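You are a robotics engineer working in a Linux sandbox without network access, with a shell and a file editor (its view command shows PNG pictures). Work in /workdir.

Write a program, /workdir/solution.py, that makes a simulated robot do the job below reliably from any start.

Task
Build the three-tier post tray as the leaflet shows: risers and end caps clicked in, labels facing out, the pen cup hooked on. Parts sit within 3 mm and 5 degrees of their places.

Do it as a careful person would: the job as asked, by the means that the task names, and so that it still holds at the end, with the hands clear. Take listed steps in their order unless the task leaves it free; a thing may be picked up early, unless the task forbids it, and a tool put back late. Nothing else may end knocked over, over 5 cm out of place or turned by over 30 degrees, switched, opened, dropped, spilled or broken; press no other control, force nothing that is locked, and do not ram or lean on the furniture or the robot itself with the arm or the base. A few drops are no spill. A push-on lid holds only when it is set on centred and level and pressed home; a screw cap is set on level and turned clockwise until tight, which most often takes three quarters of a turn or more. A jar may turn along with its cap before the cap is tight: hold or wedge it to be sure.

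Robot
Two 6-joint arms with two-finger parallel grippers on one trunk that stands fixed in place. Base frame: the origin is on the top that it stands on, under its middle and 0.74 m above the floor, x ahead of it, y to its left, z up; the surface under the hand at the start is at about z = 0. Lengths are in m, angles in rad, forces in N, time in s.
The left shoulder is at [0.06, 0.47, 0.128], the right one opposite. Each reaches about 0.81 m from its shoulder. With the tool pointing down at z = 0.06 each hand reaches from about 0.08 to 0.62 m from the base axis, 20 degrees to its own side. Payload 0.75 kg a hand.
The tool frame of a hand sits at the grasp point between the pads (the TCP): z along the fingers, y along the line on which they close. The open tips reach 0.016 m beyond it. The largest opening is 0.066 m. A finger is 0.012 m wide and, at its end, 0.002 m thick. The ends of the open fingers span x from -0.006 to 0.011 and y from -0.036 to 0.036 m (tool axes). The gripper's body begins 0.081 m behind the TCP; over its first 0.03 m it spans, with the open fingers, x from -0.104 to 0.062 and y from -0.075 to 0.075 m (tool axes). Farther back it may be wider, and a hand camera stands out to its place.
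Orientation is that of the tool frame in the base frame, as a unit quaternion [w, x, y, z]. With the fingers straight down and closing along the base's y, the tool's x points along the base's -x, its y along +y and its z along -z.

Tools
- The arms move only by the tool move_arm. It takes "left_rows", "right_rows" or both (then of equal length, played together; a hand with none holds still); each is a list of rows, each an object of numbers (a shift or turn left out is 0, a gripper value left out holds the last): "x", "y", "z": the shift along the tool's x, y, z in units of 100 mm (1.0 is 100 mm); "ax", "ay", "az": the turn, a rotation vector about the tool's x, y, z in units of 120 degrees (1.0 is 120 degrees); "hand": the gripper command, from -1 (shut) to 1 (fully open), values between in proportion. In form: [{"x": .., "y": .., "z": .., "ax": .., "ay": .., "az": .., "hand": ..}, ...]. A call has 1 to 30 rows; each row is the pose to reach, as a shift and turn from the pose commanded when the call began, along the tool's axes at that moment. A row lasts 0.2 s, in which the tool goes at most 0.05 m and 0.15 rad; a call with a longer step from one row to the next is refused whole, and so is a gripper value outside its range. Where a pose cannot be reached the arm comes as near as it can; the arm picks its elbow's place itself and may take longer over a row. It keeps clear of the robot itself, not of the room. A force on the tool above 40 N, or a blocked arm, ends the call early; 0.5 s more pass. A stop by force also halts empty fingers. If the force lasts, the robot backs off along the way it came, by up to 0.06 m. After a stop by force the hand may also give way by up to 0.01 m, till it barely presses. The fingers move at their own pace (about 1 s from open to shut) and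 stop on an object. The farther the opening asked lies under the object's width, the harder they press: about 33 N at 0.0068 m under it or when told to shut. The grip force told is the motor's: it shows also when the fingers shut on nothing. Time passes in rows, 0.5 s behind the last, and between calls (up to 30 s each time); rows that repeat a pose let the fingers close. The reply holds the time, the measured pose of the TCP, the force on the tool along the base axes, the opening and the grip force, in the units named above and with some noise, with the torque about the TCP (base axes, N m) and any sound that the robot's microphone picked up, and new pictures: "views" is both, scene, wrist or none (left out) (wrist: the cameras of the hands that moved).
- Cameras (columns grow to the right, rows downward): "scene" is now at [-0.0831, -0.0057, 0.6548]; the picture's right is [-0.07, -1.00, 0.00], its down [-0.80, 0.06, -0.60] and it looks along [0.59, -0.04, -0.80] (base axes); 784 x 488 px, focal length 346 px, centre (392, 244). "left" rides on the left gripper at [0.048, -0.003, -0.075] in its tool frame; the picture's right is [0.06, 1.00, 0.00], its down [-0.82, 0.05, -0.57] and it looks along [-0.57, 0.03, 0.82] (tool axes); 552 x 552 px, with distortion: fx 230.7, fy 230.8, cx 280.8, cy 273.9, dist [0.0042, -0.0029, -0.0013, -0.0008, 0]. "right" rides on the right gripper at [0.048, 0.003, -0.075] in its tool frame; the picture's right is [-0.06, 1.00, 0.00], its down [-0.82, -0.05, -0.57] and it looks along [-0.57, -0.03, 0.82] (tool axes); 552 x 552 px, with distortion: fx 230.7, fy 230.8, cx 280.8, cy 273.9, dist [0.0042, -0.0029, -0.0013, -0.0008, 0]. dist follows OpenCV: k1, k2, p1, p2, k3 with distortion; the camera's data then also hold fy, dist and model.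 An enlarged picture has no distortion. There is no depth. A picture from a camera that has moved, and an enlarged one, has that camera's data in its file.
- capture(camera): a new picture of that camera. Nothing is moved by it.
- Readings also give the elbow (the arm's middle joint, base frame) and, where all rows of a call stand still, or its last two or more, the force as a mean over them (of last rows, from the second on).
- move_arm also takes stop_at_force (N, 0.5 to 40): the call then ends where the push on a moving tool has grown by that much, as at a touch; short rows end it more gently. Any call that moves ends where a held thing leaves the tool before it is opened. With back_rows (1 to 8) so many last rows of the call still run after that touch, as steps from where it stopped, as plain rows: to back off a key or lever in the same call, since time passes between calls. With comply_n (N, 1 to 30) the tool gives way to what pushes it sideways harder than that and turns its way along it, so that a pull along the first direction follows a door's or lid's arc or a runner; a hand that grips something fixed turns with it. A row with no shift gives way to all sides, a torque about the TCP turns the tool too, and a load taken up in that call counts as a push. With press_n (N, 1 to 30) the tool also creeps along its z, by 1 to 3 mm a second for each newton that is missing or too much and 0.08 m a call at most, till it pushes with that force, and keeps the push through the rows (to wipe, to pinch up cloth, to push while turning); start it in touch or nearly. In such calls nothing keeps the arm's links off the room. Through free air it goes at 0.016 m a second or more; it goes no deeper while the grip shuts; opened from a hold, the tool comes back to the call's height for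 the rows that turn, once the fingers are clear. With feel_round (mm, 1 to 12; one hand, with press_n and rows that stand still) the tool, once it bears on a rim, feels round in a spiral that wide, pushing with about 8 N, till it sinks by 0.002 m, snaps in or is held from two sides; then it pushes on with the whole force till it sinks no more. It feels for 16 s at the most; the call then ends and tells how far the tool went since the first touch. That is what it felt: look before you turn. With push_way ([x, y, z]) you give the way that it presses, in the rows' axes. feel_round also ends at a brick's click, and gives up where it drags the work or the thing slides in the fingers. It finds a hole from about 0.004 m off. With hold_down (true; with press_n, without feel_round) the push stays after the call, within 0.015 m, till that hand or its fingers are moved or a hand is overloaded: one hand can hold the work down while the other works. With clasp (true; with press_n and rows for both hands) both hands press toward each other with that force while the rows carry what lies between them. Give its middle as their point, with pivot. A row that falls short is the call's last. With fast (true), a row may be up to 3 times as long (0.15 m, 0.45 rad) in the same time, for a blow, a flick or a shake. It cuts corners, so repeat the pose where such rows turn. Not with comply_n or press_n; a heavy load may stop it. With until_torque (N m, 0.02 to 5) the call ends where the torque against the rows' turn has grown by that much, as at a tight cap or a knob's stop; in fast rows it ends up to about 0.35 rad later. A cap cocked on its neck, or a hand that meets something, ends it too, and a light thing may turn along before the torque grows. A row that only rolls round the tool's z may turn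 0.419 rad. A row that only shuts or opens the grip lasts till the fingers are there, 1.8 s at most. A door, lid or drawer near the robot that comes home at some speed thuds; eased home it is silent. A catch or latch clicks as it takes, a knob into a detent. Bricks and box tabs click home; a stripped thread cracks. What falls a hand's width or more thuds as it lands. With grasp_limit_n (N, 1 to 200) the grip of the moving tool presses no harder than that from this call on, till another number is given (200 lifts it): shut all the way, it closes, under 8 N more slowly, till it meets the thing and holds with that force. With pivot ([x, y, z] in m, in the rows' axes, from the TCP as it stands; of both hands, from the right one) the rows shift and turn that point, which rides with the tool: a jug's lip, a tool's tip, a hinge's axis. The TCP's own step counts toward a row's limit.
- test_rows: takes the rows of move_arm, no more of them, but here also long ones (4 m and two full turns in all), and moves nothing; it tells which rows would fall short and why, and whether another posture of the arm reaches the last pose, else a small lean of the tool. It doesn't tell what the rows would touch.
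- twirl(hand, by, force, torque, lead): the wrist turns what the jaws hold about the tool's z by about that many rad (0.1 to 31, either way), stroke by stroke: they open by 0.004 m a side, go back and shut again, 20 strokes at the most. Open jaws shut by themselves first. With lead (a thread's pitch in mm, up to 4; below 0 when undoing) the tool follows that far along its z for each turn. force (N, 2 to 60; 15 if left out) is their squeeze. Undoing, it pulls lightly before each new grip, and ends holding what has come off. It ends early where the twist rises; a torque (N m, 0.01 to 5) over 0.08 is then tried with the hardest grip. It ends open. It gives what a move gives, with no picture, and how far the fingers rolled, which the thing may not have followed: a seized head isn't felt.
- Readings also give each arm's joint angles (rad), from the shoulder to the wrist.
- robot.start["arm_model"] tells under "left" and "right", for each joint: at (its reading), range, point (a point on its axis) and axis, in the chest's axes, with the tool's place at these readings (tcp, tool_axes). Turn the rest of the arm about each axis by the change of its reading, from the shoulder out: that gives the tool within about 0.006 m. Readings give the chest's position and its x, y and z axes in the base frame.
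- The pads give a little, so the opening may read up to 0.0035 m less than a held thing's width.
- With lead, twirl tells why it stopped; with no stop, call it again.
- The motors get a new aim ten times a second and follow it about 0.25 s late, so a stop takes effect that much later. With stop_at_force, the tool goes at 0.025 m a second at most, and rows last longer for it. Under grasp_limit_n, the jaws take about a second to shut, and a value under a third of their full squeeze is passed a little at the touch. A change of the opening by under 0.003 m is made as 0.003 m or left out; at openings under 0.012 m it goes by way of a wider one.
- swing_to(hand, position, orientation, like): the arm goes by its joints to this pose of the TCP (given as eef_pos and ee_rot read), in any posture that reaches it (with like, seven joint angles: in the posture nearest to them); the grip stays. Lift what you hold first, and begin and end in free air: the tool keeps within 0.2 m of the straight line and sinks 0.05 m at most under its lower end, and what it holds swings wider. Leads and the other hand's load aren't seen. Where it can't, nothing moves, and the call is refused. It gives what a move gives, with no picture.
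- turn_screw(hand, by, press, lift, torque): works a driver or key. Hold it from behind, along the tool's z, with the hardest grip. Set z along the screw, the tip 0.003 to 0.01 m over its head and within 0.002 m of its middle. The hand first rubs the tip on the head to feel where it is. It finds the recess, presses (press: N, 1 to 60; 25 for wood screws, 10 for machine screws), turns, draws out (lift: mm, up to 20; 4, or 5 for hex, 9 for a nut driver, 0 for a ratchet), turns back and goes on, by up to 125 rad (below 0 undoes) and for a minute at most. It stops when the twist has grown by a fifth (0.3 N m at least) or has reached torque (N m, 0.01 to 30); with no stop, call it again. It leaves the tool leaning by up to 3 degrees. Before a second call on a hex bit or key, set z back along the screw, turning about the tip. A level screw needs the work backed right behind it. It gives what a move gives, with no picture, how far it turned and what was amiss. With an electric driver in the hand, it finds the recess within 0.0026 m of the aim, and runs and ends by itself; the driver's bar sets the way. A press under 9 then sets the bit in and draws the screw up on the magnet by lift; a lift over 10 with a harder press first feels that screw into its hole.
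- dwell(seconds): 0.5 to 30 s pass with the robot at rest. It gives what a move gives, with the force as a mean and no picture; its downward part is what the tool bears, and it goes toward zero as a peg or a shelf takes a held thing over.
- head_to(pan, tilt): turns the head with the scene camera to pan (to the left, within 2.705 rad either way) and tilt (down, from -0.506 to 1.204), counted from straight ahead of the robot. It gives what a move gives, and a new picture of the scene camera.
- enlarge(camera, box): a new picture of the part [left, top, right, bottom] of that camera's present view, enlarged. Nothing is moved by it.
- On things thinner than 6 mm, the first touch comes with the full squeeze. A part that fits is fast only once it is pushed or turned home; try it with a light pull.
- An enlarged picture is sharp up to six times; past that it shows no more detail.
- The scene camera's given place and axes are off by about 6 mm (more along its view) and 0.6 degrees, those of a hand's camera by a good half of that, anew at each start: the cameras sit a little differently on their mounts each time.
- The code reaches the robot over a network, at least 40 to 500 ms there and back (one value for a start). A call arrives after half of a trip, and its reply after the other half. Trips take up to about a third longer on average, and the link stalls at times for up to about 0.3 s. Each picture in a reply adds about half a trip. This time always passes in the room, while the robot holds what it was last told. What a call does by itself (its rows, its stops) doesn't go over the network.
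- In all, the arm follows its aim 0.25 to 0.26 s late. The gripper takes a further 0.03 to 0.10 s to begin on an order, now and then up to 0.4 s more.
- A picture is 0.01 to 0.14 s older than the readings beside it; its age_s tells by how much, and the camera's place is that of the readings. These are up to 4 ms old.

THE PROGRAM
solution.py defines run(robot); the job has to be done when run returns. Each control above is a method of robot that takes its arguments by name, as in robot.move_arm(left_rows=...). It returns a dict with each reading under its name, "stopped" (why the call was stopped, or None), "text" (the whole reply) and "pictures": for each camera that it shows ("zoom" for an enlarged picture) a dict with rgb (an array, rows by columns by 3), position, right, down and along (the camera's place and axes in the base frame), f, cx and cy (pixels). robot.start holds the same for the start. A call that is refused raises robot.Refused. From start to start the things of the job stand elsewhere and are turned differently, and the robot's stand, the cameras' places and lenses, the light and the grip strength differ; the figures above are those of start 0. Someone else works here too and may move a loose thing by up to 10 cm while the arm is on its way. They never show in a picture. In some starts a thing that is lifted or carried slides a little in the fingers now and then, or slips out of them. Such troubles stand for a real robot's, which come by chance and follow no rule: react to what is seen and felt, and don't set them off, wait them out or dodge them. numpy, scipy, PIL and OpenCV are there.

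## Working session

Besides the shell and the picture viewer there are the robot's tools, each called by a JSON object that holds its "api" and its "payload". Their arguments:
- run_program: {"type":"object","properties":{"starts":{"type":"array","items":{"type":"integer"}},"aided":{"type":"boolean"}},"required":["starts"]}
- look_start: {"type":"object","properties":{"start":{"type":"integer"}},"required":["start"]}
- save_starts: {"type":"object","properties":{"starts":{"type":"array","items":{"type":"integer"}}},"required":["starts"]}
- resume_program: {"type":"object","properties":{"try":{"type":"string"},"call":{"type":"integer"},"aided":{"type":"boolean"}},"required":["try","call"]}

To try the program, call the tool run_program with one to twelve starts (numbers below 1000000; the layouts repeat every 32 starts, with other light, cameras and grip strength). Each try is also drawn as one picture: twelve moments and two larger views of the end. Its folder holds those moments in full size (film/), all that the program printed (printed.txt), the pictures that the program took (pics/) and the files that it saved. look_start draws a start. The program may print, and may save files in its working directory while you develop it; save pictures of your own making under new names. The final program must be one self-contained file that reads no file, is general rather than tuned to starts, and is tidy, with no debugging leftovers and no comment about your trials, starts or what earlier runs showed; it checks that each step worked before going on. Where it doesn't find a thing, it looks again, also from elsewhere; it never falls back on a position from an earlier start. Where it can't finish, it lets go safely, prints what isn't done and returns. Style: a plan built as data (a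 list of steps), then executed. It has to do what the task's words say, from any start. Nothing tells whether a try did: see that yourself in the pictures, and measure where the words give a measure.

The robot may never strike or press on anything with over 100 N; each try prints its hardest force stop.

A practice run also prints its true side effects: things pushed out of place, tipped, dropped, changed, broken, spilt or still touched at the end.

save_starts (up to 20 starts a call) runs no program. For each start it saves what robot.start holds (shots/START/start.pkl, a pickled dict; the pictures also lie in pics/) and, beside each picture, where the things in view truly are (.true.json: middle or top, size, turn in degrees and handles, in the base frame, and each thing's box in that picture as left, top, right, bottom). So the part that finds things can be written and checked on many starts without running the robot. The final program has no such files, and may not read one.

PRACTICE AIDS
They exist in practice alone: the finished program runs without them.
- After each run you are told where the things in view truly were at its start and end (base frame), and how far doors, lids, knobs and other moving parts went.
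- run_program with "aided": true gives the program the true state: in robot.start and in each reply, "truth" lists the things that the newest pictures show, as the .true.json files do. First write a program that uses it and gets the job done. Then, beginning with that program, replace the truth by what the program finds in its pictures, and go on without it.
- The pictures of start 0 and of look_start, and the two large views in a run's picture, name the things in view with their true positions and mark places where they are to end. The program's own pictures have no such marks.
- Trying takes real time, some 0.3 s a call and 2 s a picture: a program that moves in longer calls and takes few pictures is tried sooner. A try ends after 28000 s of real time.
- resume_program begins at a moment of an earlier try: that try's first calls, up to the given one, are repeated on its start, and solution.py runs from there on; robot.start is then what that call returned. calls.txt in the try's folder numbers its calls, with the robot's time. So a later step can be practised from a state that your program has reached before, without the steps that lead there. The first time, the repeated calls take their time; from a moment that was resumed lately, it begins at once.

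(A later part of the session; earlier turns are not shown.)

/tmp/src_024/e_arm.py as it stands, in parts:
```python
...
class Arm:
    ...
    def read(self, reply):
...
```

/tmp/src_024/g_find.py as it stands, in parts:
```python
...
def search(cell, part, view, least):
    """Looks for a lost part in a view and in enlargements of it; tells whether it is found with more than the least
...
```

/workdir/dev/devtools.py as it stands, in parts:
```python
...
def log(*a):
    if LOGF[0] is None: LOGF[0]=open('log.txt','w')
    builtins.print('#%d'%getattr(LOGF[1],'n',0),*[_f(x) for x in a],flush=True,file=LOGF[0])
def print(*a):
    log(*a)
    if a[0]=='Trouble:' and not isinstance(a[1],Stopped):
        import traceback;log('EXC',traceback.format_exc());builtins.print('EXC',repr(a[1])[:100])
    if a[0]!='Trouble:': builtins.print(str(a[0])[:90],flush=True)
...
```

```bash
cd /workdir; cat src/e_arm.py
```

```text
# ---------------------------------------------------------------- arms

LINKS = (((0, 0, 0), 2), ((0, 0, 0), 1), ((0.0596, 0, 0.3), 1), ((0, 0, 0.3), 2), ((0, 0, 0), 1), ((0, 0, 0), 2))
TOOL = shift(0, 0, 0.1997)
LOWEST = np.array([-2.0, -1.2, 0.25, -1.9, 0.3, -2.85])
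HIGHEST = np.array([2.0, 1.17, 2.87, 1.9, 2.12, 2.85])
WIDEST = 0.066


def chain(foot, joints):
    """The frames of the six links."""
    frames = []
    for (offset, axis), angle in zip(LINKS, joints):
        link = spin(axis, angle)
        link[:3, 3] = offset
        foot = foot @ link
        frames.append(foot)
    return frames


def jacobian(foot, joints):
    frames = chain(foot, joints)
    axes = np.array([frame[:3, axis] for frame, (_, axis) in zip(frames, LINKS)])
    levers = (frames[-1] @ TOOL)[:3, 3] - np.array([frame[:3, 3] for frame in frames])
    return np.vstack([np.cross(axes, levers).T, axes.T])


def solve(wrists):
    """Joint angles, elbow up, that give the last link these poses over the foot; not a number out of reach."""
    x, y, z = np.moveaxis(wrists[..., :3, 3], -1, 0)
    upper, fore, crook = math.hypot(0.0596, 0.3), 0.3, math.atan2(0.0596, 0.3)
    cosine = (x * x + y * y + z * z - upper ** 2 - fore ** 2) / (2 * upper * fore)
    bend, waist = np.arccos(np.where(np.abs(cosine) <= 1, cosine, np.nan)), np.arctan2(y, x)
    shoulder = np.arctan2(np.hypot(x, y), z) - np.arctan2(fore * np.sin(bend), upper + fore * cosine) - crook
    pitch = shoulder + bend + crook
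    a, b, c, d = np.cos(waist), np.sin(waist), np.cos(pitch), np.sin(pitch)
    back = np.stack([a * c, b * c, -d, -b, a, 0 * a, a * d, b * d, c], -1).reshape(np.shape(x) + (3, 3))
    rest = back @ wrists[..., :3, :3]
    return np.stack([waist, shoulder, bend + crook, np.arctan2(rest[..., 1, 2], rest[..., 0, 2]),
                     np.arccos(np.clip(rest[..., 2, 2], -1, 1)), np.arctan2(rest[..., 2, 1], -rest[..., 2, 0])], -1)


FINGER_LINES = np.array([[[-15.2, 3.45, -18.1], [-2.8, 0, 16.7]], [[-2.8, 0, 16.7], [5.2, 0, 16.7]],
                         [[5.95, 3.0, 19.1], [13.4, 16.5, -15.4]]]) * MM
FINGER_HULL = np.array([[5.2, 0, 16.7], [5.2, 2, 16.7], [-2.8, 0, 16.7], [-29, 6.5, -50], [-16, 6, -69], [24, 5, -44],
                        [26, 23, -43], [19, 26, -58], [17, 26, -69], [15, 18, -20]]) * MM
FINGER_CUTS = np.array([[-69, -17, 18, 6, 26], [-46, -28, 26, 5, 23], [-17, -15, 14, 2, 16], [16.5, -3, 5.2, 0, 2]]) * MM
FINGER_DOTS = np.array([(x, y, z) for z in np.array([16.5, 11, 6, 0, -6, -12, -18, -26, -35, -46, -58, -69]) * MM
                        for cut in [[np.interp(z, FINGER_CUTS[:, 0], column) for column in FINGER_CUTS.T[1:]]]
                        for x in np.linspace(*cut[:2], 3 if z > 0.008 else 5) for y in cut[2:]])
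PALM_BOXES = np.array([[[-104, -28, -125], [62, 28, -81]], [[-30, -75, -115], [30, 75, -81]],
                       [[36, -24, -95], [64, 24, -64]]]) * MM
PALM_DOTS = np.vstack([lattice(low + 0.012, high - 0.012, 0.022) for low, high in PALM_BOXES])
LIMBS = ((0, (0, 0, -0.09), (0, 0, 0), 0.07), (1, (0, 0, 0), (0, 0, 0.29), 0.05), (2, (0, 0, 0), (0, 0, 0.15), 0.05),
         (3, (0, 0, -0.12), (0, 0, 0), 0.045), (5, (0, 0, 0.03), (0, 0, 0.07), 0.05))
STIFFNESS = np.array([43.0, 200.0, 210.0, 15.0, 66.0, 10.0])
MASSES = ((1, (0.02, 0, 0.2), 0.8), (3, (0, 0, -0.12), 0.9), (5, (0, 0, 0.1), 1.0))
SAG = np.array([0.0, 0.0025, 0.0018, 0.021, 0.015, 0.0])
PLAY = np.array([0.0044, 0.004, 0.0042, 0.0026, 0.0023, 0.005])
PARKED = np.array([0.0, -0.6, 1.75, 0.0, 1.9, 0.0])
BASE_RADIUS, BASE_HEIGHT = 0.117, 0.09


def strain(joints):
    """How awkward a posture is."""
    margin = np.minimum(joints - LOWEST, HIGHEST - joints)
    return ((0.45 / (joints[..., 2] - 0.19)) ** 2 + (0.3 / joints[..., 4]) ** 2 + ((0.05 / margin) ** 2).sum(-1) +
            0.15 * joints[..., 3] ** 2 + 0.03 * joints[..., 5] ** 2)


def fingers(points, opening):
    return [points * (1, side, 1) + (0, side * opening / 2, 0) for side in (-1, 1)]


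class Stopped(Exception):
    """A step went wrong and has to be begun anew."""


class Blocked(Stopped):
    """A step cannot be done the way it was begun."""


class Unclear(Stopped):
    """A picture does not show what it should."""


class Misheld(Blocked, Unclear):
    """A part lies in the hand in a way that is not known."""


class Link:
    """The line to the robot. It hands the readings to the arms, and counts the pegs heard to snap in and not pop out."""

    def __init__(self, robot):
        self.robot, self.arms, self.clicks, self.moves = robot, [], 0, 0

    def call(self, name, **arguments):
        reply = getattr(self.robot, name)(**arguments)
        self.moves += name == "move_arm"
        heard = str(reply.get("heard"))
        self.clicks += heard.count("snap") + heard.count("click") - heard.count("pop")
        for arm in self.arms:
            if arm.side + "_eef_pos" in reply:
                arm.read(reply)
        return reply


class Arm:
    """One arm: its readings, where its links truly are, and its moves."""

    def __init__(self, link, world, side):
        self.link, self.world, self.side, robot = link, world, side, link.robot
        sign = 1 if side == "right" else -1
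        self.signs = np.array([sign, 1, 1, sign, 1, sign])
        self.mount = shift(*np.add(robot.start["chest position"], (0.06, -sign * 0.47, 0)))
        self.joints, self.links, self.held, self.grasp, self.gripped = np.zeros(6), [], None, None, 0.0
        self.taken, self.releases, self.view = None, 0, None
        self.foot = frame = world.add(Frame(side + " foot", self.mount), doubt(1.5, 1.5, 0.1, 0.1))
        for (offset, axis), unsure in zip(LINKS, (0.015, 0.012, 0.012, 0.03, 0.03, 0.04)):
            frame = Frame(side + " link", shift(*offset), frame)
            self.links.append(world.add(frame, np.eye(6)[3 + axis] * unsure, frame.world))
        self.hand = world.add(Frame(side + " hand", TOOL, frame), doubt(1.5, 1.5, 0.4, 0.4))
        self.read(robot.start)
        self.lens = inv(self.nominal(self.joints)) @ camera_pose(robot.start["pictures"][side])
        self.camera = world.add(Frame(side + " camera", self.lens, self.hand), np.zeros(6))
        self.aim, self.anchored, self.trim, self.stick = self.joints, False, np.zeros(6), np.zeros(6)
        self.denied, self.shunned = [], []

    def nominal(self, joints):
        return chain(self.mount, joints)[-1] @ TOOL

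    @property
    def parked(self):
        return np.abs(self.joints - PARKED).max() < 0.1

    @property
    def holding(self):
        return self.opening > max(self.gripped - 0.004, 0.45 * self.gripped)

    @property
    def load(self):
        return self.held.kind.mass if self.held else 0.0

    @property
    def touching(self):
        """Whether something bears the hand up by more than the joints' friction could show."""
        return self.force[2] > 9

    @property
    def offsets(self):
        """True joint angles less the readings."""
        angles = [math.atan2(link.local[(axis + 2) % 3, (axis + 1) % 3], link.local[(axis + 1) % 3, (axis + 1) % 3])
                  for link, (_, axis) in zip(self.links, LINKS)]
        return wrap(angles - self.joints)

    def read(self, reply):
        joints = np.delete(reply[self.side + "_joint angles"], 2) * self.signs
        w, x, y, z = reply[self.side + "_ee_rot"]
        tool = self.nominal(joints)
        miss = np.concatenate([reply[self.side + "_eef_pos"] - tool[:3, 3],
                               rotvec(Rotation.from_quat([x, y, z, w]).as_matrix() @ tool[:3, :3].T)])
        weight = np.repeat([5, 0.6], 3)
        rows = jacobian(self.mount, joints) * weight[:, None]
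        joints = joints + np.linalg.solve(rows.T @ rows + np.eye(6), rows.T @ (miss * weight))
        travel = min(norm(joints - self.joints), 0.5)
        for link, (_, axis), change, slack in zip(self.links, LINKS, joints - self.joints, (1, 1, 1, 2, 2, 2)):
            link.local = link.local @ spin(axis, change)
            if travel > 0.002:
                self.world.loosen(link, np.eye(6)[3 + axis] * slack * (0.001 + 0.004 * travel ** 0.5), link.world)
        self.joints, self.opening = joints, reply[self.side + "_opening"]
        self.force, self.squeeze = np.array(reply[self.side + "_force"]), reply[self.side + "_grip_force"]

    def solve(self, tools, spare=0.0):
        """The readings at which the hand truly has these poses; not a number out of the joints' range."""
        joints = solve(inv(self.foot.local) @ tools @ inv(self.hand.local)) - self.offsets
        return np.where(((joints > LOWEST - spare) & (joints < HIGHEST + spare)).all(-1, keepdims=True), joints, np.nan)

    def price(self, tools):
        """How awkward these poses of the hand are, and how near to those in which something has just gone wrong."""
        joints = self.solve(tools)
        return strain(joints) + sum(0.7 * np.exp(-(lengths(joints - bad) / 0.25) ** 2) for bad in self.shunned)

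    def reach(self, tool):
        joints = self.solve(tool, 0.04)
        if np.isnan(joints).any():
            raise Stopped(f"the {self.side} arm cannot reach that far")
        return joints

    def balls(self, joints, opening):
        """The hand's true pose at these readings, and centres and radii of balls that fill the arm."""
        frames = chain(self.foot.local, joints + self.offsets)
        tool = frames[-1] @ self.hand.local
        parts = [(apply(tool, np.vstack(fingers(FINGER_DOTS, opening))), 0.0), (apply(tool, PALM_DOTS), 0.018)]
        parts += [(apply(frames[link], np.linspace(a, b, 2 + int(norm(np.subtract(a, b)) / 0.04))), radius)
                  for link, a, b, radius in LIMBS[1:]]
        return tool, np.vstack([p for p, _ in parts]), np.concatenate([np.full(len(p), r) for p, r in parts])

    def leeway(self, joints, opening):
        """How far the hand is from where the robot does not take it: near the base, or where it has fallen short."""
        gaps = [0.3 * (norm(joints - aim) - 0.1) for aim in self.denied]
        if joints[2] > 1.9:
            tool = shift(*-self.mount[:2, 3]) @ self.nominal(self.balance(joints)[0])
            for dots, radius in ((np.vstack(fingers(FINGER_DOTS, opening)), 0), (PALM_DOTS, 0.011)):
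                x, y, z = apply(tool, dots).T
                gaps.append(np.maximum(np.hypot(x, y) - BASE_RADIUS, z - BASE_HEIGHT).min() - radius)
        return min(gaps, default=1.0)

    def cover(self, view):
        """Marks the pixels that this arm may hide."""
        hand, own = self.hand.world, view.camera is self.camera
        hulls = [apply(hand, hull) for hull in fingers(FINGER_HULL, self.opening)]
        if own:
            hulls.append(apply(hand, [[x, y, z] for x, z in ((-0.02, -0.069), (0, -0.085)) for y in (-0.2, 0.2)]))
        else:
            hulls += [apply(hand, lattice(low, high, 1)) for low, high in PALM_BOXES]
            ball = np.array([unit(way) for way in lattice((-1, -1, -1), (1, 1, 1), 1)])
            hulls += [np.vstack([apply(self.links[link].world, end + ball * radius) for end in (a, b)])
                      for link, a, b, radius in LIMBS]
            hulls.append(apply(self.foot.world, np.vstack([RING * 0.112 - (0, 0, z) for z in (0.128, 0.11)])))
        mask = np.zeros_like(view.covered)
        for hull in hulls:
            pixels, depth = view.pixels(hull)
            if own or depth.min() > 0.02:
                cv2.fillConvexPoly(mask, cv2.convexHull(np.rint(np.clip(pixels, -2e4, 2e4)).astype(np.int32)), 1)
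        width = 2 * int(1 + view.f * (0.0065 if own else 0.004)) + 1
        view.covered |= cv2.dilate(mask, np.ones((width, width), np.uint8))

    def find_fingers(self, views):
        """The camera's place on the hand by the outline of the open fingers in some views, and how well that matched."""
        view, points, tangents = views[0], [], []
        for side, lines in zip((-1, 1), fingers(FINGER_LINES, self.opening)):
            for (a, b), count in zip(lines, (14, 7, 14)):
                points.append(a + np.linspace(0.12, 0.88, count)[:, None] * (b - a))
                tangents.append(np.tile((b - a) * side, (count, 1)))
        points, tangents = np.vstack(points), np.vstack(tangents)

        def placed(change):
            return shift(*change[:3]) @ self.lens @ pose(rot(change[3:]))

        def pixels(change, places=points):
            local = apply(inv(placed(change)), places)
            return local[..., :2] / local[..., 2:] * view.f + view.centre

        change, grey = np.zeros(6), np.max([each.tones(0.7).mean(2) for each in views], axis=0)
        along = pixels(change, points + tangents * 0.001) - pixels(change)
        across = (along / np.linalg.norm(along, axis=1)[:, None])[:, ::-1] * (1, -1)
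        for step, count in ((2, 6), (0.7, 3)):
            tries = lattice(*(np.full(3, k * count * step * MM) for k in (-1, 1)), step * MM * 1.001)
            at = pixels(change, points - tries[:, None])
            rise = view.sample(tone(grey), at + across * step * 2) - view.sample(tone(grey), at - across * step * 2)
            change[:3] += tries[np.clip(rise, -1, 3).sum(1).argmax()]
        for width in (3, 2, 1.5):
            spots = np.arange(-width, width + 0.01, 0.1)[:, None]
            strip = pixels(change)[:, None] + across[:, None] * spots
            rise = view.sample(grey, strip + across[:, None] / 2) - view.sample(grey, strip - across[:, None] / 2)
            found, weight = strip[np.arange(len(strip)), rise.argmax(1)], np.clip(rise.max(1) / 15, 0, 1)
            change = least_squares(lambda x: np.concatenate([
                np.arcsinh(((pixels(x) - found) * across).sum(1) * weight / 0.3), x[:3] / 0.004, x[3:] / 0.005]),
                change, x_scale=0.001).x
        match = np.mean((np.abs(((pixels(change) - found) * across).sum(1)) < 0.6) & (weight > 0.5))
        return match, placed(change)

    def rows(self, aims):
        """Joint aims through the given ones, close enough to each other for one row each; closer with a load."""
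        result, last = [], self.aim
        for aim in aims:
            ways = [self.nominal(joints) for joints in np.linspace(last, aim, 7)]
            steps = np.array([twist(inv(a) @ b) for a, b in zip(ways, ways[1:])])
            longest = max(lengths(steps[:, :3]).max() / 0.042, lengths(steps[:, 3:]).max() / 0.135)
            result += list(np.linspace(last, aim, 2 + int(6 * longest * (1 + 2 * self.load)))[1:])
            last = aim
        return result

    def anchor(self):
        """Makes the commanded pose known again. Rows are given from it, and a stop changes it."""
        aim = self.balance(self.joints)[0]
        tool = self.nominal(aim)
        x, y, z, w = Rotation.from_matrix(tool[:3, :3]).as_quat()
        try:
            self.link.call("swing_to", hand=self.side, position=tool[:3, 3].tolist(), orientation=[w, x, y, z],
                           like=np.insert(self.joints * self.signs, 2, 0).tolist())
            self.aim, self.anchored = aim, True
        except self.link.robot.Refused:
            self.anchored = False

    def play(self, aims, opening=None):
        """Runs through joint aims."""
        while aims:
            if not self.anchored:
                self.anchor()
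            aims, start, rows = self.rows(aims), inv(self.nominal(self.aim)), []
            now, aims = aims[:30], aims[30:]
            for aim in now:
                step = twist(start @ self.nominal(aim)) / np.repeat([0.1, 120 * DEG], 3)
                rows.append(dict(zip(("x", "y", "z", "ax", "ay", "az"), step.tolist())))
                if opening is not None:
                    rows[-1]["hand"] = float(np.clip(2 * opening / WIDEST - 1, -1, 1))
            reply = self.link.call("move_arm", **{self.side + "_rows": rows})
            self.aim = now[-1]
            if reply["stopped"]:
                self.aim, self.anchored = self.joints, False
                raise Stopped(f"the {self.side} arm stopped: {reply['stopped']}")
            if "out of reach" in reply["text"]:
                if self.leeway(self.aim, self.opening) < 0.015 or norm(self.aim - self.joints) > 0.06:
                    self.denied.append(self.aim)
                self.aim, self.anchored = self.balance(self.joints)[0], False

    def balance(self, joints):
        """The aim that just bears the arm's weight at these readings, and how far past it each joint gives way."""
        frames, weights = chain(self.mount, joints), np.zeros(6)
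        loads = list(MASSES)
        if self.held:
            loads.append((5, apply(TOOL @ self.held.local, self.held.shape.middle), 2 * self.load))
        for link, point, mass in loads:
            x, y, _ = apply(frames[link], point)
            for k, (frame, (_, axis)) in enumerate(zip(frames[:link + 1], LINKS)):
                weights[k] += 9.81 * mass * ((x - frame[0, 3]) * frame[1, axis] - (y - frame[1, 3]) * frame[0, axis])
        return joints + self.trim - SAG * weights, PLAY + self.stick + 0.001 * np.abs(weights)

    def follow(self, path, opening=None, learn=0.4):
        """Runs through joint readings, aiming past each joint's play, and learns from where the arm comes to rest."""
        if not self.anchored:
            self.anchor()
        middle, play = self.balance(self.joints)
        aims, way = [], np.clip((self.aim - middle) / play, -1, 1)
        for last, joints in zip([self.joints, *path], path):
            way = np.where(np.abs(joints - last) > 0.0006, np.sign(joints - last), way * 0.3)
            middle, play = self.balance(joints)
            aims.append(middle + way * play)
        self.play(aims + aims[-1:], opening)
        miss = path[-1] - self.joints
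        if learn and self.anchored and not self.touching:
            far = norm((jacobian(self.mount, self.joints) @ miss)[:3]) > 0.004
            self.trim = np.clip(self.trim + (0.75 if far else learn) * miss * (np.abs(way) > 0.5), -0.04, 0.04)
            self.stick = np.clip(self.stick + 0.1 * way * np.clip(miss, -0.006, 0.006), -0.0015, 0.003)

    def line(self, tool, gap=0.012):
        """Joint readings along the straight way to a true pose of the hand."""
        start = self.hand.world
        count = 1 + int(norm(tool[:3, 3] - start[:3, 3]) / gap)
        return [self.reach(blend(start, tool, (k + 1) / count)) for k in range(count)]

    def move(self, tool, opening=None, learn=0.3, gap=0.012):
        self.follow(self.line(tool, gap), opening, learn)

    def grip(self, opening):
        if not self.anchored:
            self.anchor()
        self.play([self.aim] * 3, opening)

    def push(self, forces, point, joints=None):
        """Presses down at a point with one force after the other, from these readings."""
        joints = self.joints if joints is None else joints
        torques = jacobian(self.mount, joints).T @ np.concatenate([-UP, np.cross(point - self.hand.world[:3, 3], -UP)])
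        middle, play = self.balance(joints)
        aims = [middle + torques * force / STIFFNESS + np.clip(torques * force / (STIFFNESS * play), -1, 1) * play
                for force in forces]
        self.play(aims + aims[-1:])

    def relax(self, opening):
        self.play([self.balance(self.joints)[0]] * 2, opening)
```

```bash
cd /workdir; cat src/h_grasp.py; sed -n 100,201p src/d_parts.py
```

```text
# ---------------------------------------------------------------- choosing grasps

HOVER = 0.035 * UP
BACKS = [(back * MM, spread * MM) for spread in (20, 10) for back in (0, 4, 8, 11, 13, 14.5, 16, 17.5)]
TIPPING = np.array([0.75, 0.85, 0.95, 2.25, 2.35])
PALM_CORNERS = np.array([(-0.104, 0, -0.081), (0.062, 0, -0.081), (0.064, 0, -0.064)])


@dataclass
class Grasp:
    """An arm, the pose of its hand in a part's frame, the part's width there, and where the part is to go."""

    arm: Arm
    tool: np.ndarray
    width: float
    opening: float
    start: np.ndarray
    end: np.ndarray
    fitting: bool
    cost: float


def grips(kind):
    """All poses of a hand on a kind of part; of each, the width, the price, and whether it serves to fit the part."""
    most = 1.1 if kind in TRAYS else 1.7 if kind is RISER else 3.1
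    tilts = [tilt for tilt in (*np.arange(-31, 32) / 10, *TIPPING, *-TIPPING) if abs(tilt) <= most]
    rows = [(place(*point) @ CLOSING[axis] @ rz(flip * DEG) @ ry(math.pi - tilt), width * MM, worse,
             worse < 1 and abs(tilt) <= 1.1)
            for point, axis, width, worse in kind.holds for flip in (0, 180)[:1 if len(kind.turns) > 2 else 2]
            for tilt in tilts]
    return (np.array(column) for column in zip(*rows))


def shallowness(kind, back):
    """The price of gripping so far short of a hold."""
    return (back / (0.006 if kind in TRAYS else 0.025)) ** 2


def ease(arm, tools, kind=FIXED, lift=HOVER):
    """The price of each pose of a hand with a kind of part, reached from above; infinite where it cannot be."""
    prices = np.full(tools.shape[:-2], np.inf)
    fair = (tools[..., 2, 2] < -0.42) & (np.abs(tools[..., 2, 1]) < 0.3)
    fair &= (tools[..., 2, :3] @ PALM_CORNERS.T).min(-1) + tools[..., 2, 3] > -0.003
    tools = tools[fair]
    slant = np.arctan2(-tools[:, 2, 0], -tools[:, 2, 2])
    price = np.maximum(arm.price(tools), arm.price(shift(*lift) @ tools))
    price += (np.maximum(lengths(tools[:, :2, 3] - arm.mount[:2, 3]) - 0.75 + 0.35 * kind.mass, 0) / 0.02) ** 2
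    prices[fair] = np.nan_to_num(price + (slant - kind.tilt) ** 2 + 2 * np.minimum(slant - kind.tilt, 0) ** 2, nan=np.inf)
    return prices


def hold_prices(arm, kind, poses, tools, lift=HOVER):
    """For each pose of a part and each grip, the price of the best way to hold it so."""
    return ease(arm, np.array(poses)[:, None, None] @ (np.array(kind.turns) @ tools[:, None]), kind, lift).min(2)


def first_free(cell, arm, tools, prices, openings, skip=(), lift=HOVER, need=0.0012):
    """Price and index of the best pose in which the hand touches nothing, with a price on small gaps."""
    best = None
    for index in zip(*np.unravel_index(np.argsort(prices, axis=None)[:10], prices.shape)):
        if prices[index] >= (best[0] if best else np.inf):
            break
        gap = np.inf
        for way, opening in [(0 * lift, opening) for opening in openings] + [(lift, openings[0])]:
            if gap >= need:
                gap = min(gap, cell.clearance(arm, arm.solve(shift(*way) @ tools[index]), opening, skip=skip))
        if gap >= need and (not best or prices[index] + need / gap < best[0]):
            best = prices[index] + need / gap, index
    return best


def pinching(cell, part, tools, width, opening):
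    """For each pose of a hand, an infinite price if its fingers would close on a neighbour along with the part."""
    sweep = lattice((0.001, width / 2, 0.0155), (0.001, opening / 2, 0.0155), 0.002)
    tips = np.array([apply(tool, np.vstack([sweep, sweep * (1, -1, 1)])) for tool in tools])
    gaps = [thing.shape.distance(apply(inv(thing.world), tips.reshape(-1, 3))) for thing in cell.world.things
            if 0 < norm(thing.middle - part.middle) < thing.shape.radius + part.shape.radius]
    return np.where((np.reshape(gaps, (-1, *tips.shape[:2])) < 0).any((0, 2)), np.inf, 0)


def choose_grasp(cell, part, ends, prices=(0.0,), fitting=False):
    """The best grasp to take a part to one of some poses; or else None."""
    kind, turns, ends = part.kind, np.array(part.kind.turns), np.array(ends)
    tools, widths, worse, fits = grips(kind)
    lift, worse = (kind.approach(ends[0]), np.where(fits, worse, np.inf)) if fitting else (HOVER, worse)
    bounds = np.array([worse + hold_prices(arm, kind, [part.world], tools)[0] +
                       (hold_prices(arm, kind, ends, tools, lift) + np.array(prices)[:, None]).min(0) for arm in cell.arms])
    best = None
    for side, number in zip(*np.unravel_index(np.argsort(bounds, axis=None), bounds.shape)):
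        arm, width = cell.arms[side], widths[number]
        if bounds[side, number] + 0.15 >= (best.cost if best else np.inf):
            break
        for back, spread in BACKS:
            extra = worse[number] + shallowness(kind, back) + 60 * (0.02 - spread)
            if best and bounds[side, number] - worse[number] + extra + 0.1 >= best.cost:
                continue
            tool, opening = tools[number] @ shift(z=-back), min(width + spread, WIDEST)
            starts, finals = part.world @ turns @ tool, ends[:, None] @ turns @ tool
            veto = 0 if part.parent else pinching(cell, part, starts, width, opening)
            start = first_free(cell, arm, starts, ease(arm, starts, kind) + veto, [opening])
            final = start and first_free(cell, arm, finals, ease(arm, finals, kind, lift) + np.array(prices)[:, None],
                                         [opening, width + 0.004], [part], lift)
            if final and (not best or extra + start[0] + final[0] < best.cost):
                best = Grasp(arm, tool, width, opening, turns[start[1]], ends[final[1][0]], fitting,
                             extra + start[0] + final[0])
    return best


class Floor:
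    """A map of the bare table: how far each point is from the nearest thing."""

    CELL = 0.003

    def __init__(self, footprints):
        taken = np.ones(np.ceil(np.ptp(WORK_AREA, axis=0) / self.CELL).astype(int)[::-1], np.uint8)
        for points in footprints:
            cv2.fillConvexPoly(taken, cv2.convexHull(np.rint((points[:, :2] - WORK_AREA[0]) / self.CELL).astype(np.int32)), 0)
        self.map = (ndimage.distance_transform_edt(taken) - ndimage.distance_transform_edt(1 - taken)) * self.CELL

    def room(self, points):
        """The least distance of the points along the last axis but one."""
        cells = np.clip(np.rint((points[..., :2] - WORK_AREA[0]) / self.CELL), 0, np.array(self.map.shape[::-1]) - 1)
        return self.map[cells[..., 1].astype(int), cells[..., 0].astype(int)].min(-1)


def footprint(thing, where=None):
    return apply(thing.world if where is None else where, thing.shape.hull)


def floor_without(cell, parts):
    things = [thing for thing in cell.world.things + [cell.board] if not any(thing.rides(part) for part in parts)]
    return Floor([footprint(thing) for thing in things] + cell.fixtures[0].shape.hulls)


def free_poses(cell, part, reserved):
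    """Poses in which a part can be laid down on the bare table, away from the reserved floor, with their prices."""
    floor, spots = floor_without(cell, [part]), lattice((0.1, -0.36, 0), (0.54, 0.36, 0), 0.015)
    radius, big = part.shape.radius, part.kind in TRAYS
    room, apart = floor.room(spots[:, None]), 1.0 if big else Floor(reserved).room(spots[:, None])
    prices = 0.03 / np.maximum(room - radius * (0.4 if big else 1), 1e-4) + 0.06 / np.maximum(apart - radius, 1e-4)
    prices = prices + 1.5 * np.linalg.norm(spots - part.middle, axis=1)
    poses, costs = [], []
    for _ in range(7 if big else 10):
        spot, price = spots[prices.argmin()], prices.min()
        prices[np.linalg.norm(spots - spot, axis=1) < (0.03 if big else 0.09)] = np.inf
        for rest in part.kind.rests[:4]:
            for yaw in np.arange(0, 360, 15) * DEG:
                where = part.resting(rz(yaw) @ rest, spot)
                if price < 6 and lean(rest) < 2 and floor.room(apply(where, part.shape.dots)) > 0.012:
                    poses.append(where)
                    costs.append(price)
    return np.reshape(poses, (-1, 4, 4)), np.array(costs)


def cheapest_way(table, prices):
    """From the prices of holds (columns) at poses (rows; the last two are goal and start), and those of the poses,
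    the pairs of pose and hold on the best way with at least one stop, and its price from that stop on."""
    holding, lying = [table[-2]], []
    for stop in range(5):
        lying.append((table[:-2] + holding[-1]).min(1) + prices + 4 * (stop > 0))
        holding.append((table[:-2] + lying[-1][:, None]).min(0))
    totals = table[-1] + holding[1:]
    stops, hold = np.unravel_index(totals.argmin(), totals.shape)
    if np.isinf(totals[stops, hold]):
        return [], np.inf
    way = [(-1, hold)]
    for stop in range(stops, -1, -1):
        row = (table[:-2, way[-1][1]] + lying[stop]).argmin()
        way += [(row, way[-1][1]), (row, (table[row] + holding[stop]).argmin())]
    return way + [(-2, way[-1][1])], lying[stops][way[1][0]]


def way_round(cell, part, goal, reserved, fitting):
    """A grasp to lay a part down so that it gets to its goal from there with the fewest further grasps; or else None."""
    kind, turns = part.kind, np.array(part.kind.turns)
    poses, prices = free_poses(cell, part, reserved)
    prices = np.float32(prices + cell.chance.uniform(0, max(part.moves - 2, 0), len(prices)))
    tools, widths, worse, fits = grips(kind)
    poses, home = np.vstack([poses, [goal, part.world]]), (part.world, part.parent)
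    table = np.hstack([hold_prices(arm, kind, poses, tools) + worse / 2 for arm in cell.arms], dtype=np.float32)
    table[-2, np.tile(~fits & fitting, 2)] = np.inf
    holds = np.nonzero(np.isfinite(table).sum(0) > 1)[0]
    table, checked = table[:, holds].copy(), set()

    def true_price(row, column):
        """The price of a hold at a pose, with the hand clear of all things; at the goal, of those that stay."""
        side, number = divmod(holds[column], len(tools))
        arm, width, opening = cell.arms[side], widths[number], min(widths[number] + 0.01, WIDEST)
        lift = kind.approach(goal) if fitting and row == -2 else HOVER
        skip = [other for other in cell.movables if row == -2 and other is not part]
        part.put(poses[row])
        for back, _ in BACKS[:8]:
            hands = poses[row] @ turns @ tools[number] @ shift(z=-back)
            veto = pinching(cell, part, hands, width, opening) if row == -1 and not home[1] else 0
            found = first_free(cell, arm, hands, ease(arm, hands, kind, lift) + veto, [opening], skip, lift,
                               0.0012 if row < 0 else 0.002)
            if found:
                break
        part.put(*home)
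        return found[0] + (worse[number] + shallowness(kind, back)) / 2 if found else np.inf

    for _ in range(500 * bool(len(prices))):
        way, price = cheapest_way(table, prices)
        if not way:
            break
        hoped = sum(table[pair] + 0.9 for pair in way)
        for pair in set(way) - checked:
            table[pair] = true_price(*pair)
            checked.add(pair)
        if sum(table[pair] for pair in way) < hoped:
            grasp = choose_grasp(cell, part, [poses[way[1][0]]], [price])
            if grasp:
                return grasp
            table[way[0]] = np.inf
    return None
    from 1 on, a hold serves only to move the part. tilt: the hand's best slant.
    keys: points that have to meet their seat, within slack (x, y). entry: the way from first touch to home.
    slides: the axes (x, y) along which the seat does not centre it. Counted from the first touch: stand_off,
    where the part waits, and way_in, where it is lined up and the points that it then passes.
    push: force (N) through the grip at home. mass (kg), and droop: how far (mm, degrees)
    that prises it round in the fingers.
    """

    rests: tuple = (rz(0),)
    turns: tuple = (rz(0),)
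    holds: tuple = ()
    tilt: float = 0.0
    keys: tuple = ()
    slack: tuple = (0.9, 0.9)
    entry: float = PEG_LENGTH
    slides: tuple = (0, 0)
    stand_off: tuple = (0, 0, 15)
    way_in: tuple = ((0, 0, 3),)
    push: float = 0.0
    mass: float = 0.02
    droop: tuple = (0, 0)

    def approach(self, seat):
        """The way from a seat, posed on the table, to where the part waits before it goes in."""
        return seat[:3, :3] @ (self.entry * UP + self.stand_off) * MM


QUARTER, OVER = math.pi / 2, rx(math.pi)
SPINS = tuple(rz(k * 15 * DEG) for k in range(24))
CLOSING = {"x": rz(QUARTER), "y": rz(0), "z": rx(QUARTER)}
FIXED, LEAFLET = Kind(), Kind(rests=(ry(0.515),))
TRAY = Kind(holds=(((0, 78.5, 22), "y", 3, 0), ((0, -78.5, 22), "y", 3, 0.3), ((-111.5, 0, 22), "x", 3, 0.4),
                   ((111.5, 0, 22), "x", 3, 0.4)),
            keys=tuple((x, y, 0) for x, y in BOSSES), slack=(1.3, 1.3), stand_off=(0, 0, 25), push=5,
            mass=0.13, droop=(0, 1))
BOTTOM_TRAY = replace(TRAY, holds=tuple((*hold[:3], 30 * hold[3]) for hold in TRAY.holds), mass=0.6, droop=(3.5, 7))
TRAYS = TRAY, BOTTOM_TRAY
RISER = Kind(rests=(rx(QUARTER),), turns=SPINS + tuple(turn @ OVER for turn in SPINS),
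             holds=(((0, 0, 16), "y", 16, 0),), tilt=0.5, keys=((0, 0, -RISER_LENGTH / 2 - PEG_LENGTH),), push=17)
CAP = Kind(rests=(rx(QUARTER), OVER), turns=SPINS, holds=(((0, 0, 6), "y", 20, 0), ((0, 0, -8), "y", 7.8, 1.5)),
           tilt=0.5, keys=((0, 0, -PEG_LENGTH),), push=17)
PEGS = RISER, CAP
LABEL = Kind(rests=(rz(0), rx(QUARTER), rx(-QUARTER), OVER),
             holds=(*(((x, 0, 21), "y", 8, 0.9 * bool(x)) for x in (0, -19, 19)), ((0, 0, 14), "x", 54, 1),
                    *(((x, 0, 14), "z", 28, 1 + bool(x)) for x in (0, -19, 19))),
             tilt=0.2, keys=((-27, 0, 0), (27, 0, 0)), slack=(1.1, 0.7), entry=14, slides=(1, 0), push=6)
DIVIDER = Kind(rests=(ry(QUARTER),), turns=(rz(0), rz(math.pi)), holds=(((0, 0, 35), "x", 3, 0),),
               keys=((0, -76, 0), (0, 76, 0)), slack=(1.2, 1.2), entry=19, stand_off=(0, 0, 27),
               way_in=((0, -3.5, 14), (0, -3.5, 1), (0, 2.2, 1)), push=5)
CUP = Kind(rests=(rz(0), rx(QUARTER), rx(-QUARTER), ry(QUARTER), ry(-QUARTER + 0.13), OVER),
           holds=(((0, 0, 58), "y", 51, 0), ((20.3, 0, 62), "x", 2, 0.3), ((0, -24.5, 62), "y", 2, 0.4),
                  ((0, 24.5, 62), "y", 2, 0.4), ((0, 0, 32), "y", 51, 1), ((0, 0, 28), "x", 42.6, 1)),
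           keys=((-29, -18, 51.5), (-29, 18, 51.5)), slack=(0.9, 1.1), entry=16, slides=(0, 1),
           stand_off=(20, 0, 12))


class Part(Frame):
    """A thing on the table, with its main colour and the range of brightness in which that shows."""

    def __init__(self, name, kind, shape, rgb, light=(0.45, 1.35)):
        super().__init__(name, np.eye(4), None, shape, {CAP: 1, RISER: 2}.get(kind, 0))
        self.kind, self.rgb, self.light = kind, rgb, light
        self.lost, self.doubted, self.read, self.fitted = True, False, kind is not LABEL, False
        self.backdrop = self.origin = None
        self.searches = self.moves = self.fittings = self.presses = 0

    def resting(self, turn, middle, level=0.0):
        """Its pose with this turn on a level, its middle over the given point."""
        x, y, _ = middle - apply(turn, self.shape.middle)
        return shift(x, y, level - min(apply(turn, self.shape.hull)[:, 2].min(), 0)) @ turn

    @property
    def bottom(self):
        """The part under this one that stands on the table."""
        return self.parent.bottom if isinstance(self.parent, Part) else self

    @property
    def middle(self):
        return apply(self.world, self.shape.middle)


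def kit():
    """All things of the job by name, in the order in which they are looked for."""
    parts = [Part("blue tray", TRAY, tray_shape(BLUE), BLUE), Part("orange tray", TRAY, tray_shape(ORANGE, 0, GUIDES), ORANGE),
             Part("black tray", BOTTOM_TRAY, tray_shape(BLACK, FOOT_HEIGHT), BLACK, (0.15, 1.35)),
             Part("leaflet", LEAFLET, plan_shape(), ORANGE, (0.4, 1.1)),
             Part("rack", FIXED, rack_shape(), WOOD), Part("stand", FIXED, stand_shape(), WOOD),
             Part("pen cup", CUP, cup_shape(), GREY, (0.3, 1.15))]
    parts += [Part(name + " label", LABEL, label_shape(rgb), rgb)
              for name, rgb in (("green", GREEN), ("yellow", YELLOW), ("red", RED))]
    for number, (x, y) in enumerate(RACK_HOLES):
        if number < 8:
            part = Part(f"riser {number + 1}", RISER, riser_shape(), STEEL, (0.4, 1.5))
        else:
            part = Part(f"end cap {number - 7}", CAP, cap_shape(), SOOT, (0.25, 2.0))
        part.local, part.parent, part.lost = place(x, y, RACK_HEIGHT + RISER_LENGTH / 2 * (number < 8)), parts[4], False
        parts.append(part)
    for number, x in enumerate(STAND_SLOTS):
        part = Part(f"divider {number + 1}", DIVIDER, divider_shape(), WHITE, (0.4, 1.3))
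        part.local, part.parent, part.lost = place(x, 0, 5), parts[5], False
        parts.append(part)
    return {part.name: part for part in parts}
```

```bash
cd /workdir; cat dev/devtools.py | head -80; ls runs | tail -14; grep -n "== fit end cap\|pushed\|  press \|Trouble\|snap\|pop" runs/024_*108*/log.txt | tail -30 | cut -c1-190
```

```text
# ---------------------------------------------------------------- DEV
import pickle,time,os
from PIL import Image
np.set_printoptions(precision=2,suppress=True,linewidth=220)
U6=np.repeat([1e3,1/DEG],3)
class Rec:
    def __init__(s,r): s.r=r;s.start=r.start;s.Refused=r.Refused;s.log=[];s.n=0;s.t=0
    def __getattr__(s,name):
        def f(**kw):
            rep=getattr(s.r,name)(**kw);s.n+=1;s.t=rep.get('t',s.t)
            d={k:v for k,v in rep.items() if k not in('pictures','arm_model')}
            d['pictures']={c:{k:v for k,v in p.items() if k!='rgb'} for c,p in (rep.get('pictures') or {}).items()}
            s.log.append((name,kw,d))
            x=[l for l in rep['text'].split('\n') if not l.startswith(('left_','right_','chest','head pan','t:','left joints','right joints','stops so far'))]
            if x and name in('move_arm','swing_to','dwell'): log('   t=%.0f'%s.t,' | '.join(x)[:300])
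            return rep
        return f
    def save(s): pickle.dump(s.log,open('log.pkl','wb'))
NOV=[0]
def overlay(view,world,tag='',up=1):
    E=Edges(view,world.things,world.things,1)
    im=cv2.resize(view.rgb,None,fx=up,fy=up,interpolation=cv2.INTER_CUBIC)
    im=(255*(im/255.)**0.7).astype('u1')
    cov=cv2.resize(view.covered,None,fx=up,fy=up,interpolation=cv2.INTER_NEAREST)
    im[cv2.morphologyEx(cov,cv2.MORPH_GRADIENT,np.ones((2,2),'u1'))>0]=(200,0,200)
    if E.count:
        for p,k in zip(E.pixels,E.match(1)[4]):
            cv2.circle(im,tuple(np.rint(((p+.5)*up-.5)*16).astype(int)),14,(0,255,0) if k>0.3 else (255,0,0),-1,cv2.LINE_AA,4)
    cv2.putText(im,tag,(4,14),0,.5,(255,255,0),1,cv2.LINE_AA)
    return im
_fit=Cell.fit
def fit_dbg(self,views,focus):
    r=_fit(self,views,focus)
    n=getattr(self.link.robot,'n',0)
    for k,v in enumerate(views):
        Image.fromarray(overlay(v,self.world,'%d %s'%(n,' '.join('%s %d/%.2f'%(f.name,*x) for f,x in zip(focus,r))))).save('ov%04d_%d.jpg'%(n,k),quality=88)
    return r
Cell.fit=fit_dbg
import builtins
def _f(x):
    if isinstance(x,float): return round(float(x),4)
    if isinstance(x,(list,tuple)): return [_f(k) if not isinstance(k,float) else round(float(k),2) for k in x]
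    if isinstance(x,np.ndarray) and x.dtype.kind=='f': return '['+' '.join('%.1f'%k for k in x.ravel())+']'
    return x
LOGF=[None,None]
def log(*a):
    if LOGF[0] is None: LOGF[0]=open('log.txt','w')
    builtins.print('#%d'%getattr(LOGF[1],'n',0),*[_f(x) for x in a],flush=True,file=LOGF[0])
def print(*a):
    log(*a)
    if a[0]=='Trouble:' and not isinstance(a[1],Stopped):
        import traceback;log('EXC',traceback.format_exc());builtins.print('EXC',repr(a[1])[:100])
    if a[0]!='Trouble:': builtins.print(str(a[0])[:90],flush=True)
_run=run
def run(robot):
    pickle.dump({k:v for k,v in robot.start.items()},open('start.pkl','wb'))
    robot=LOGF[1]=Rec(robot)
    try: (globals().get('main') or _run)(robot)
    finally: robot.save()
023_start87
023_start89
024_start104
024_start105
024_start108
024_start110
024_start111
024_start112
024_start114
024_start115
024_start117
024_start120
024_start123
024_start125
423:#423   press 12 [2.8 1.7 1.8 -0.3 0.8 0.3] [-0.5 -1.4 16.7] 0.0148
424:#424   press 18 [5.5 0.4 9.4 0.3 1.8 0.3] [-1.0 -3.0 17.8] 0.0148
427:#439   press 6 [-1.1 1.7 -3.1 -0.4 -0.2 0.2] [0.3 -2.4 16.3] 0.0096
428:#440    t=563 heard: snap
429:#440   press 12 [-0.1 0.6 -1.9 -0.4 0.3 0.5] [-0.5 -1.0 19.6] 0.0096
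471:#493   pushed [-0.7 0.7 1.1 -0.7 0.7 1.4] [-0.8 -1.7 12.4]
485:#517 Trouble: the right arm stopped: stopped in row 5 (right hand): the held thing left the tool; the commanded pose is now the measured one
511:#550   pushed [0.3 0.1 -0.4 0.5 0.1 0.9 0.5 0.5 1.3 0.3 0.5 0.1] [-0.3 1.8 10.3]
538:#579   pushed [-0.0 -0.3 0.8 -0.0 -0.1 0.9] [-0.8 2.0 12.5]
565:#621   pushed [-1.5 -1.3 2.1 -0.2 -1.3 3.3] [-0.5 -4.1 5.8]
591:#657   pushed [0.9 -0.1 -1.8 0.1 -0.1 0.2] [1.4 3.6 11.5]
622:#698 == fit end cap 3 left [-9.9 0.0 20.4 0.0 145.6 0.0] 0.04 2.0848
645:#729    t=969 heard: snap
646:#729   pushed [1.9 -1.2 -2.1] [-2.1 6.1 19.7]
651:#736 == fit end cap 2 left [-8.4 0.0 21.4 0.0 151.4 0.0] 0.04 1.7582
673:#766    t=1019 heard: snap
674:#766   pushed [1.1 -0.3 -2.3] [-0.6 -0.4 20.9]
679:#773 == fit end cap 4 left [-15.6 0.0 13.9 0.0 117.0 0.0] 0.04 4.8898
702:#800 Trouble: the left arm stopped: stopped in row 5 (left hand): the force on the tool passed its limit at 44 N (the readings are from after the stop); the commanded pose is now the mea
719:#821 Trouble: the left arm stopped: stopped in row 5 (left hand): the force on the tool passed its limit at 44 N (the readings are from after the stop); the commanded pose is now the mea
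736:#840 Trouble: the left arm stopped: stopped in row 5 (left hand): the arm was blocked (hand on something outside); the commanded pose is now the measured one
753:#858 Trouble: the left arm stopped: stopped in row 5 (left hand): the arm was blocked (hand on something outside); the commanded pose is now the measured one
761:#872 == fit end cap 1 left [-8.4 0.0 21.4 0.0 151.4 0.0] 0.04 1.7139
783:#900   pushed [0.8 -0.7 -2.6] [-0.8 -0.6 18.4]
784:#902    t=1197 heard: snap
789:#907 == fit end cap 4 left [-15.6 0.0 13.9 0.0 117.0 0.0] 0.04 5.0443
812:#933 Trouble: the left arm stopped: stopped in row 5 (left hand): the held thing left the tool; the commanded pose is now the measured one
977:#991 Trouble: no end cap is in sight
989:#993 Trouble: no hand gets at the end cap 4
992:#995 Trouble: no hand gets at the end cap 4
```

```bash
cd /workdir; cat > dev/caps.py <<'E'
import re,glob,sys,collections
rows=[]
for f in sorted(glob.glob('runs/0[12]*_start*/log.txt')):
    run=f.split('/')[1]
    if int(run[:3])<int(sys.argv[1]): continue
    L=open(f).read().split('\n')
    cur=None
    for l in L:
        m=re.search(r'== fit (end cap|riser) \d (\w+) \[([^\]]*)\]',l)
        if m or '== ' in l or '####' in l:
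            if cur: rows.append(cur)
            cur=None
        if m:
            v=[float(x) for x in m.group(3).split()]
            cur=dict(run=run,kind=m.group(1),tilt=round((180-abs(v[4]))/57.3*(1 if v[4]>0 else -1),1),ev=[],back=round((v[0]**2+(v[2]-(6 if 'cap' in m.group(1) else 16))**2)**.5))
        elif cur:
            if 'heard' in l: cur['ev']+=re.findall('snap|pop',l)
            elif 'pushed' in l: cur['ev'].append('P%s'%l.split()[-1].strip(']').split('.')[0])
            elif '  press' in l: cur['ev'].append('p')
            elif 'Trouble' in l: cur['ev'].append('T')
c=collections.defaultdict(list)
for r in rows:
    ev=r['ev']
    k='grip' if 'snap' in ev and 'p' not in ev else 'press' if 'snap' in ev else 'none'
    if 'T' in ev: k+='T'
    if 'pop' in ev: k+='pop'
    c[r['kind'],r['tilt']].append(k)
    if r['kind']=='end cap' and (r['tilt']>0.75 or k!='grip'): print(r['run'],r['tilt'],r['back'],' '.join(ev))
for k in sorted(c): print(k,dict(collections.Counter(c[k])))
E
python3 dev/caps.py 19
```

```text
019_start44 1.1 17 T
019_start44 0.0 18 T T T T T T
020_start13 -0.2 18 T T T T T T
020_start13 -0.4 17 P25 p p p p p p p p p p p
020_start13 1.1 13 T T T T T T T T
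020_start16 1.1 17 snap P36
020_start18 0.4 17 P20 p p snap p
020_start18 1.1 17 snap P4
020_start22 0.7 18 P20 p snap p
020_start24 0.7 18 P24 p p snap p
020_start44 1.1 17 snap P22
021_start11 0.7 18 P19 p snap p
021_start13 0.6 17 T
021_start13 1.1 17 snap P32
021_start19 0.5 18 P18 p p snap p
021_start27 1.1 17 T
021_start27 1.1 17 snap P24
021_start44 1.1 17 snap P23
022_start37 0.4 17 T
022_start62 0.4 17 P19 p p snap p
022_start63 0.4 17 P22 p p snap p
023_start67 0.7 18 P23 p p snap p
023_start70 0.4 17 P21 p snap p
023_start71 0.4 17 P22 p p snap p
023_start80 0.5 18 T snap P23
023_start80 0.9 18 P34 p snap p
023_start82 0.7 18 P22 p p snap p
023_start82 0.9 18 snap P32
023_start87 0.7 18 snap P22 pop
024_start108 1.1 17 T T T T
024_start108 1.1 17 T T T T
024_start110 0.7 18 P21 p p snap p
024_start112 0.9 18 P33 p p snap p
024_start114 0.9 18 snap P34 pop p snap p
024_start123 1.1 17 P27 p p snap p
024_start125 0.7 18 P21 p snap p
('end cap', -0.4) {'none': 1}
('end cap', -0.2) {'noneT': 1, 'grip': 1}
('end cap', 0.0) {'noneT': 1}
('end cap', 0.2) {'grip': 2}
('end cap', 0.3) {'grip': 2}
('end cap', 0.4) {'grip': 74, 'press': 5, 'noneT': 1}
('end cap', 0.5) {'grip': 59, 'press': 1, 'gripT': 1}
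('end cap', 0.6) {'grip': 36, 'noneT': 1}
('end cap', 0.7) {'grip': 20, 'press': 7, 'grippop': 1}
('end cap', 0.9) {'press': 2, 'grip': 1, 'presspop': 1}
('end cap', 1.1) {'noneT': 5, 'grip': 6, 'press': 1}
('riser', -0.1) {'grip': 2}
('riser', 0.0) {'grip': 7, 'press': 1}
('riser', 0.1) {'grip': 2}
('riser', 0.3) {'grip': 4}
('riser', 0.4) {'grip': 54, 'press': 19, 'pressT': 1, 'noneT': 1}
('riser', 0.5) {'grip': 237, 'press': 58, 'noneT': 1, 'pressT': 1, 'gripT': 2}
('riser', 0.6) {'grip': 46, 'press': 1}
('riser', 0.7) {'grip': 13}
```

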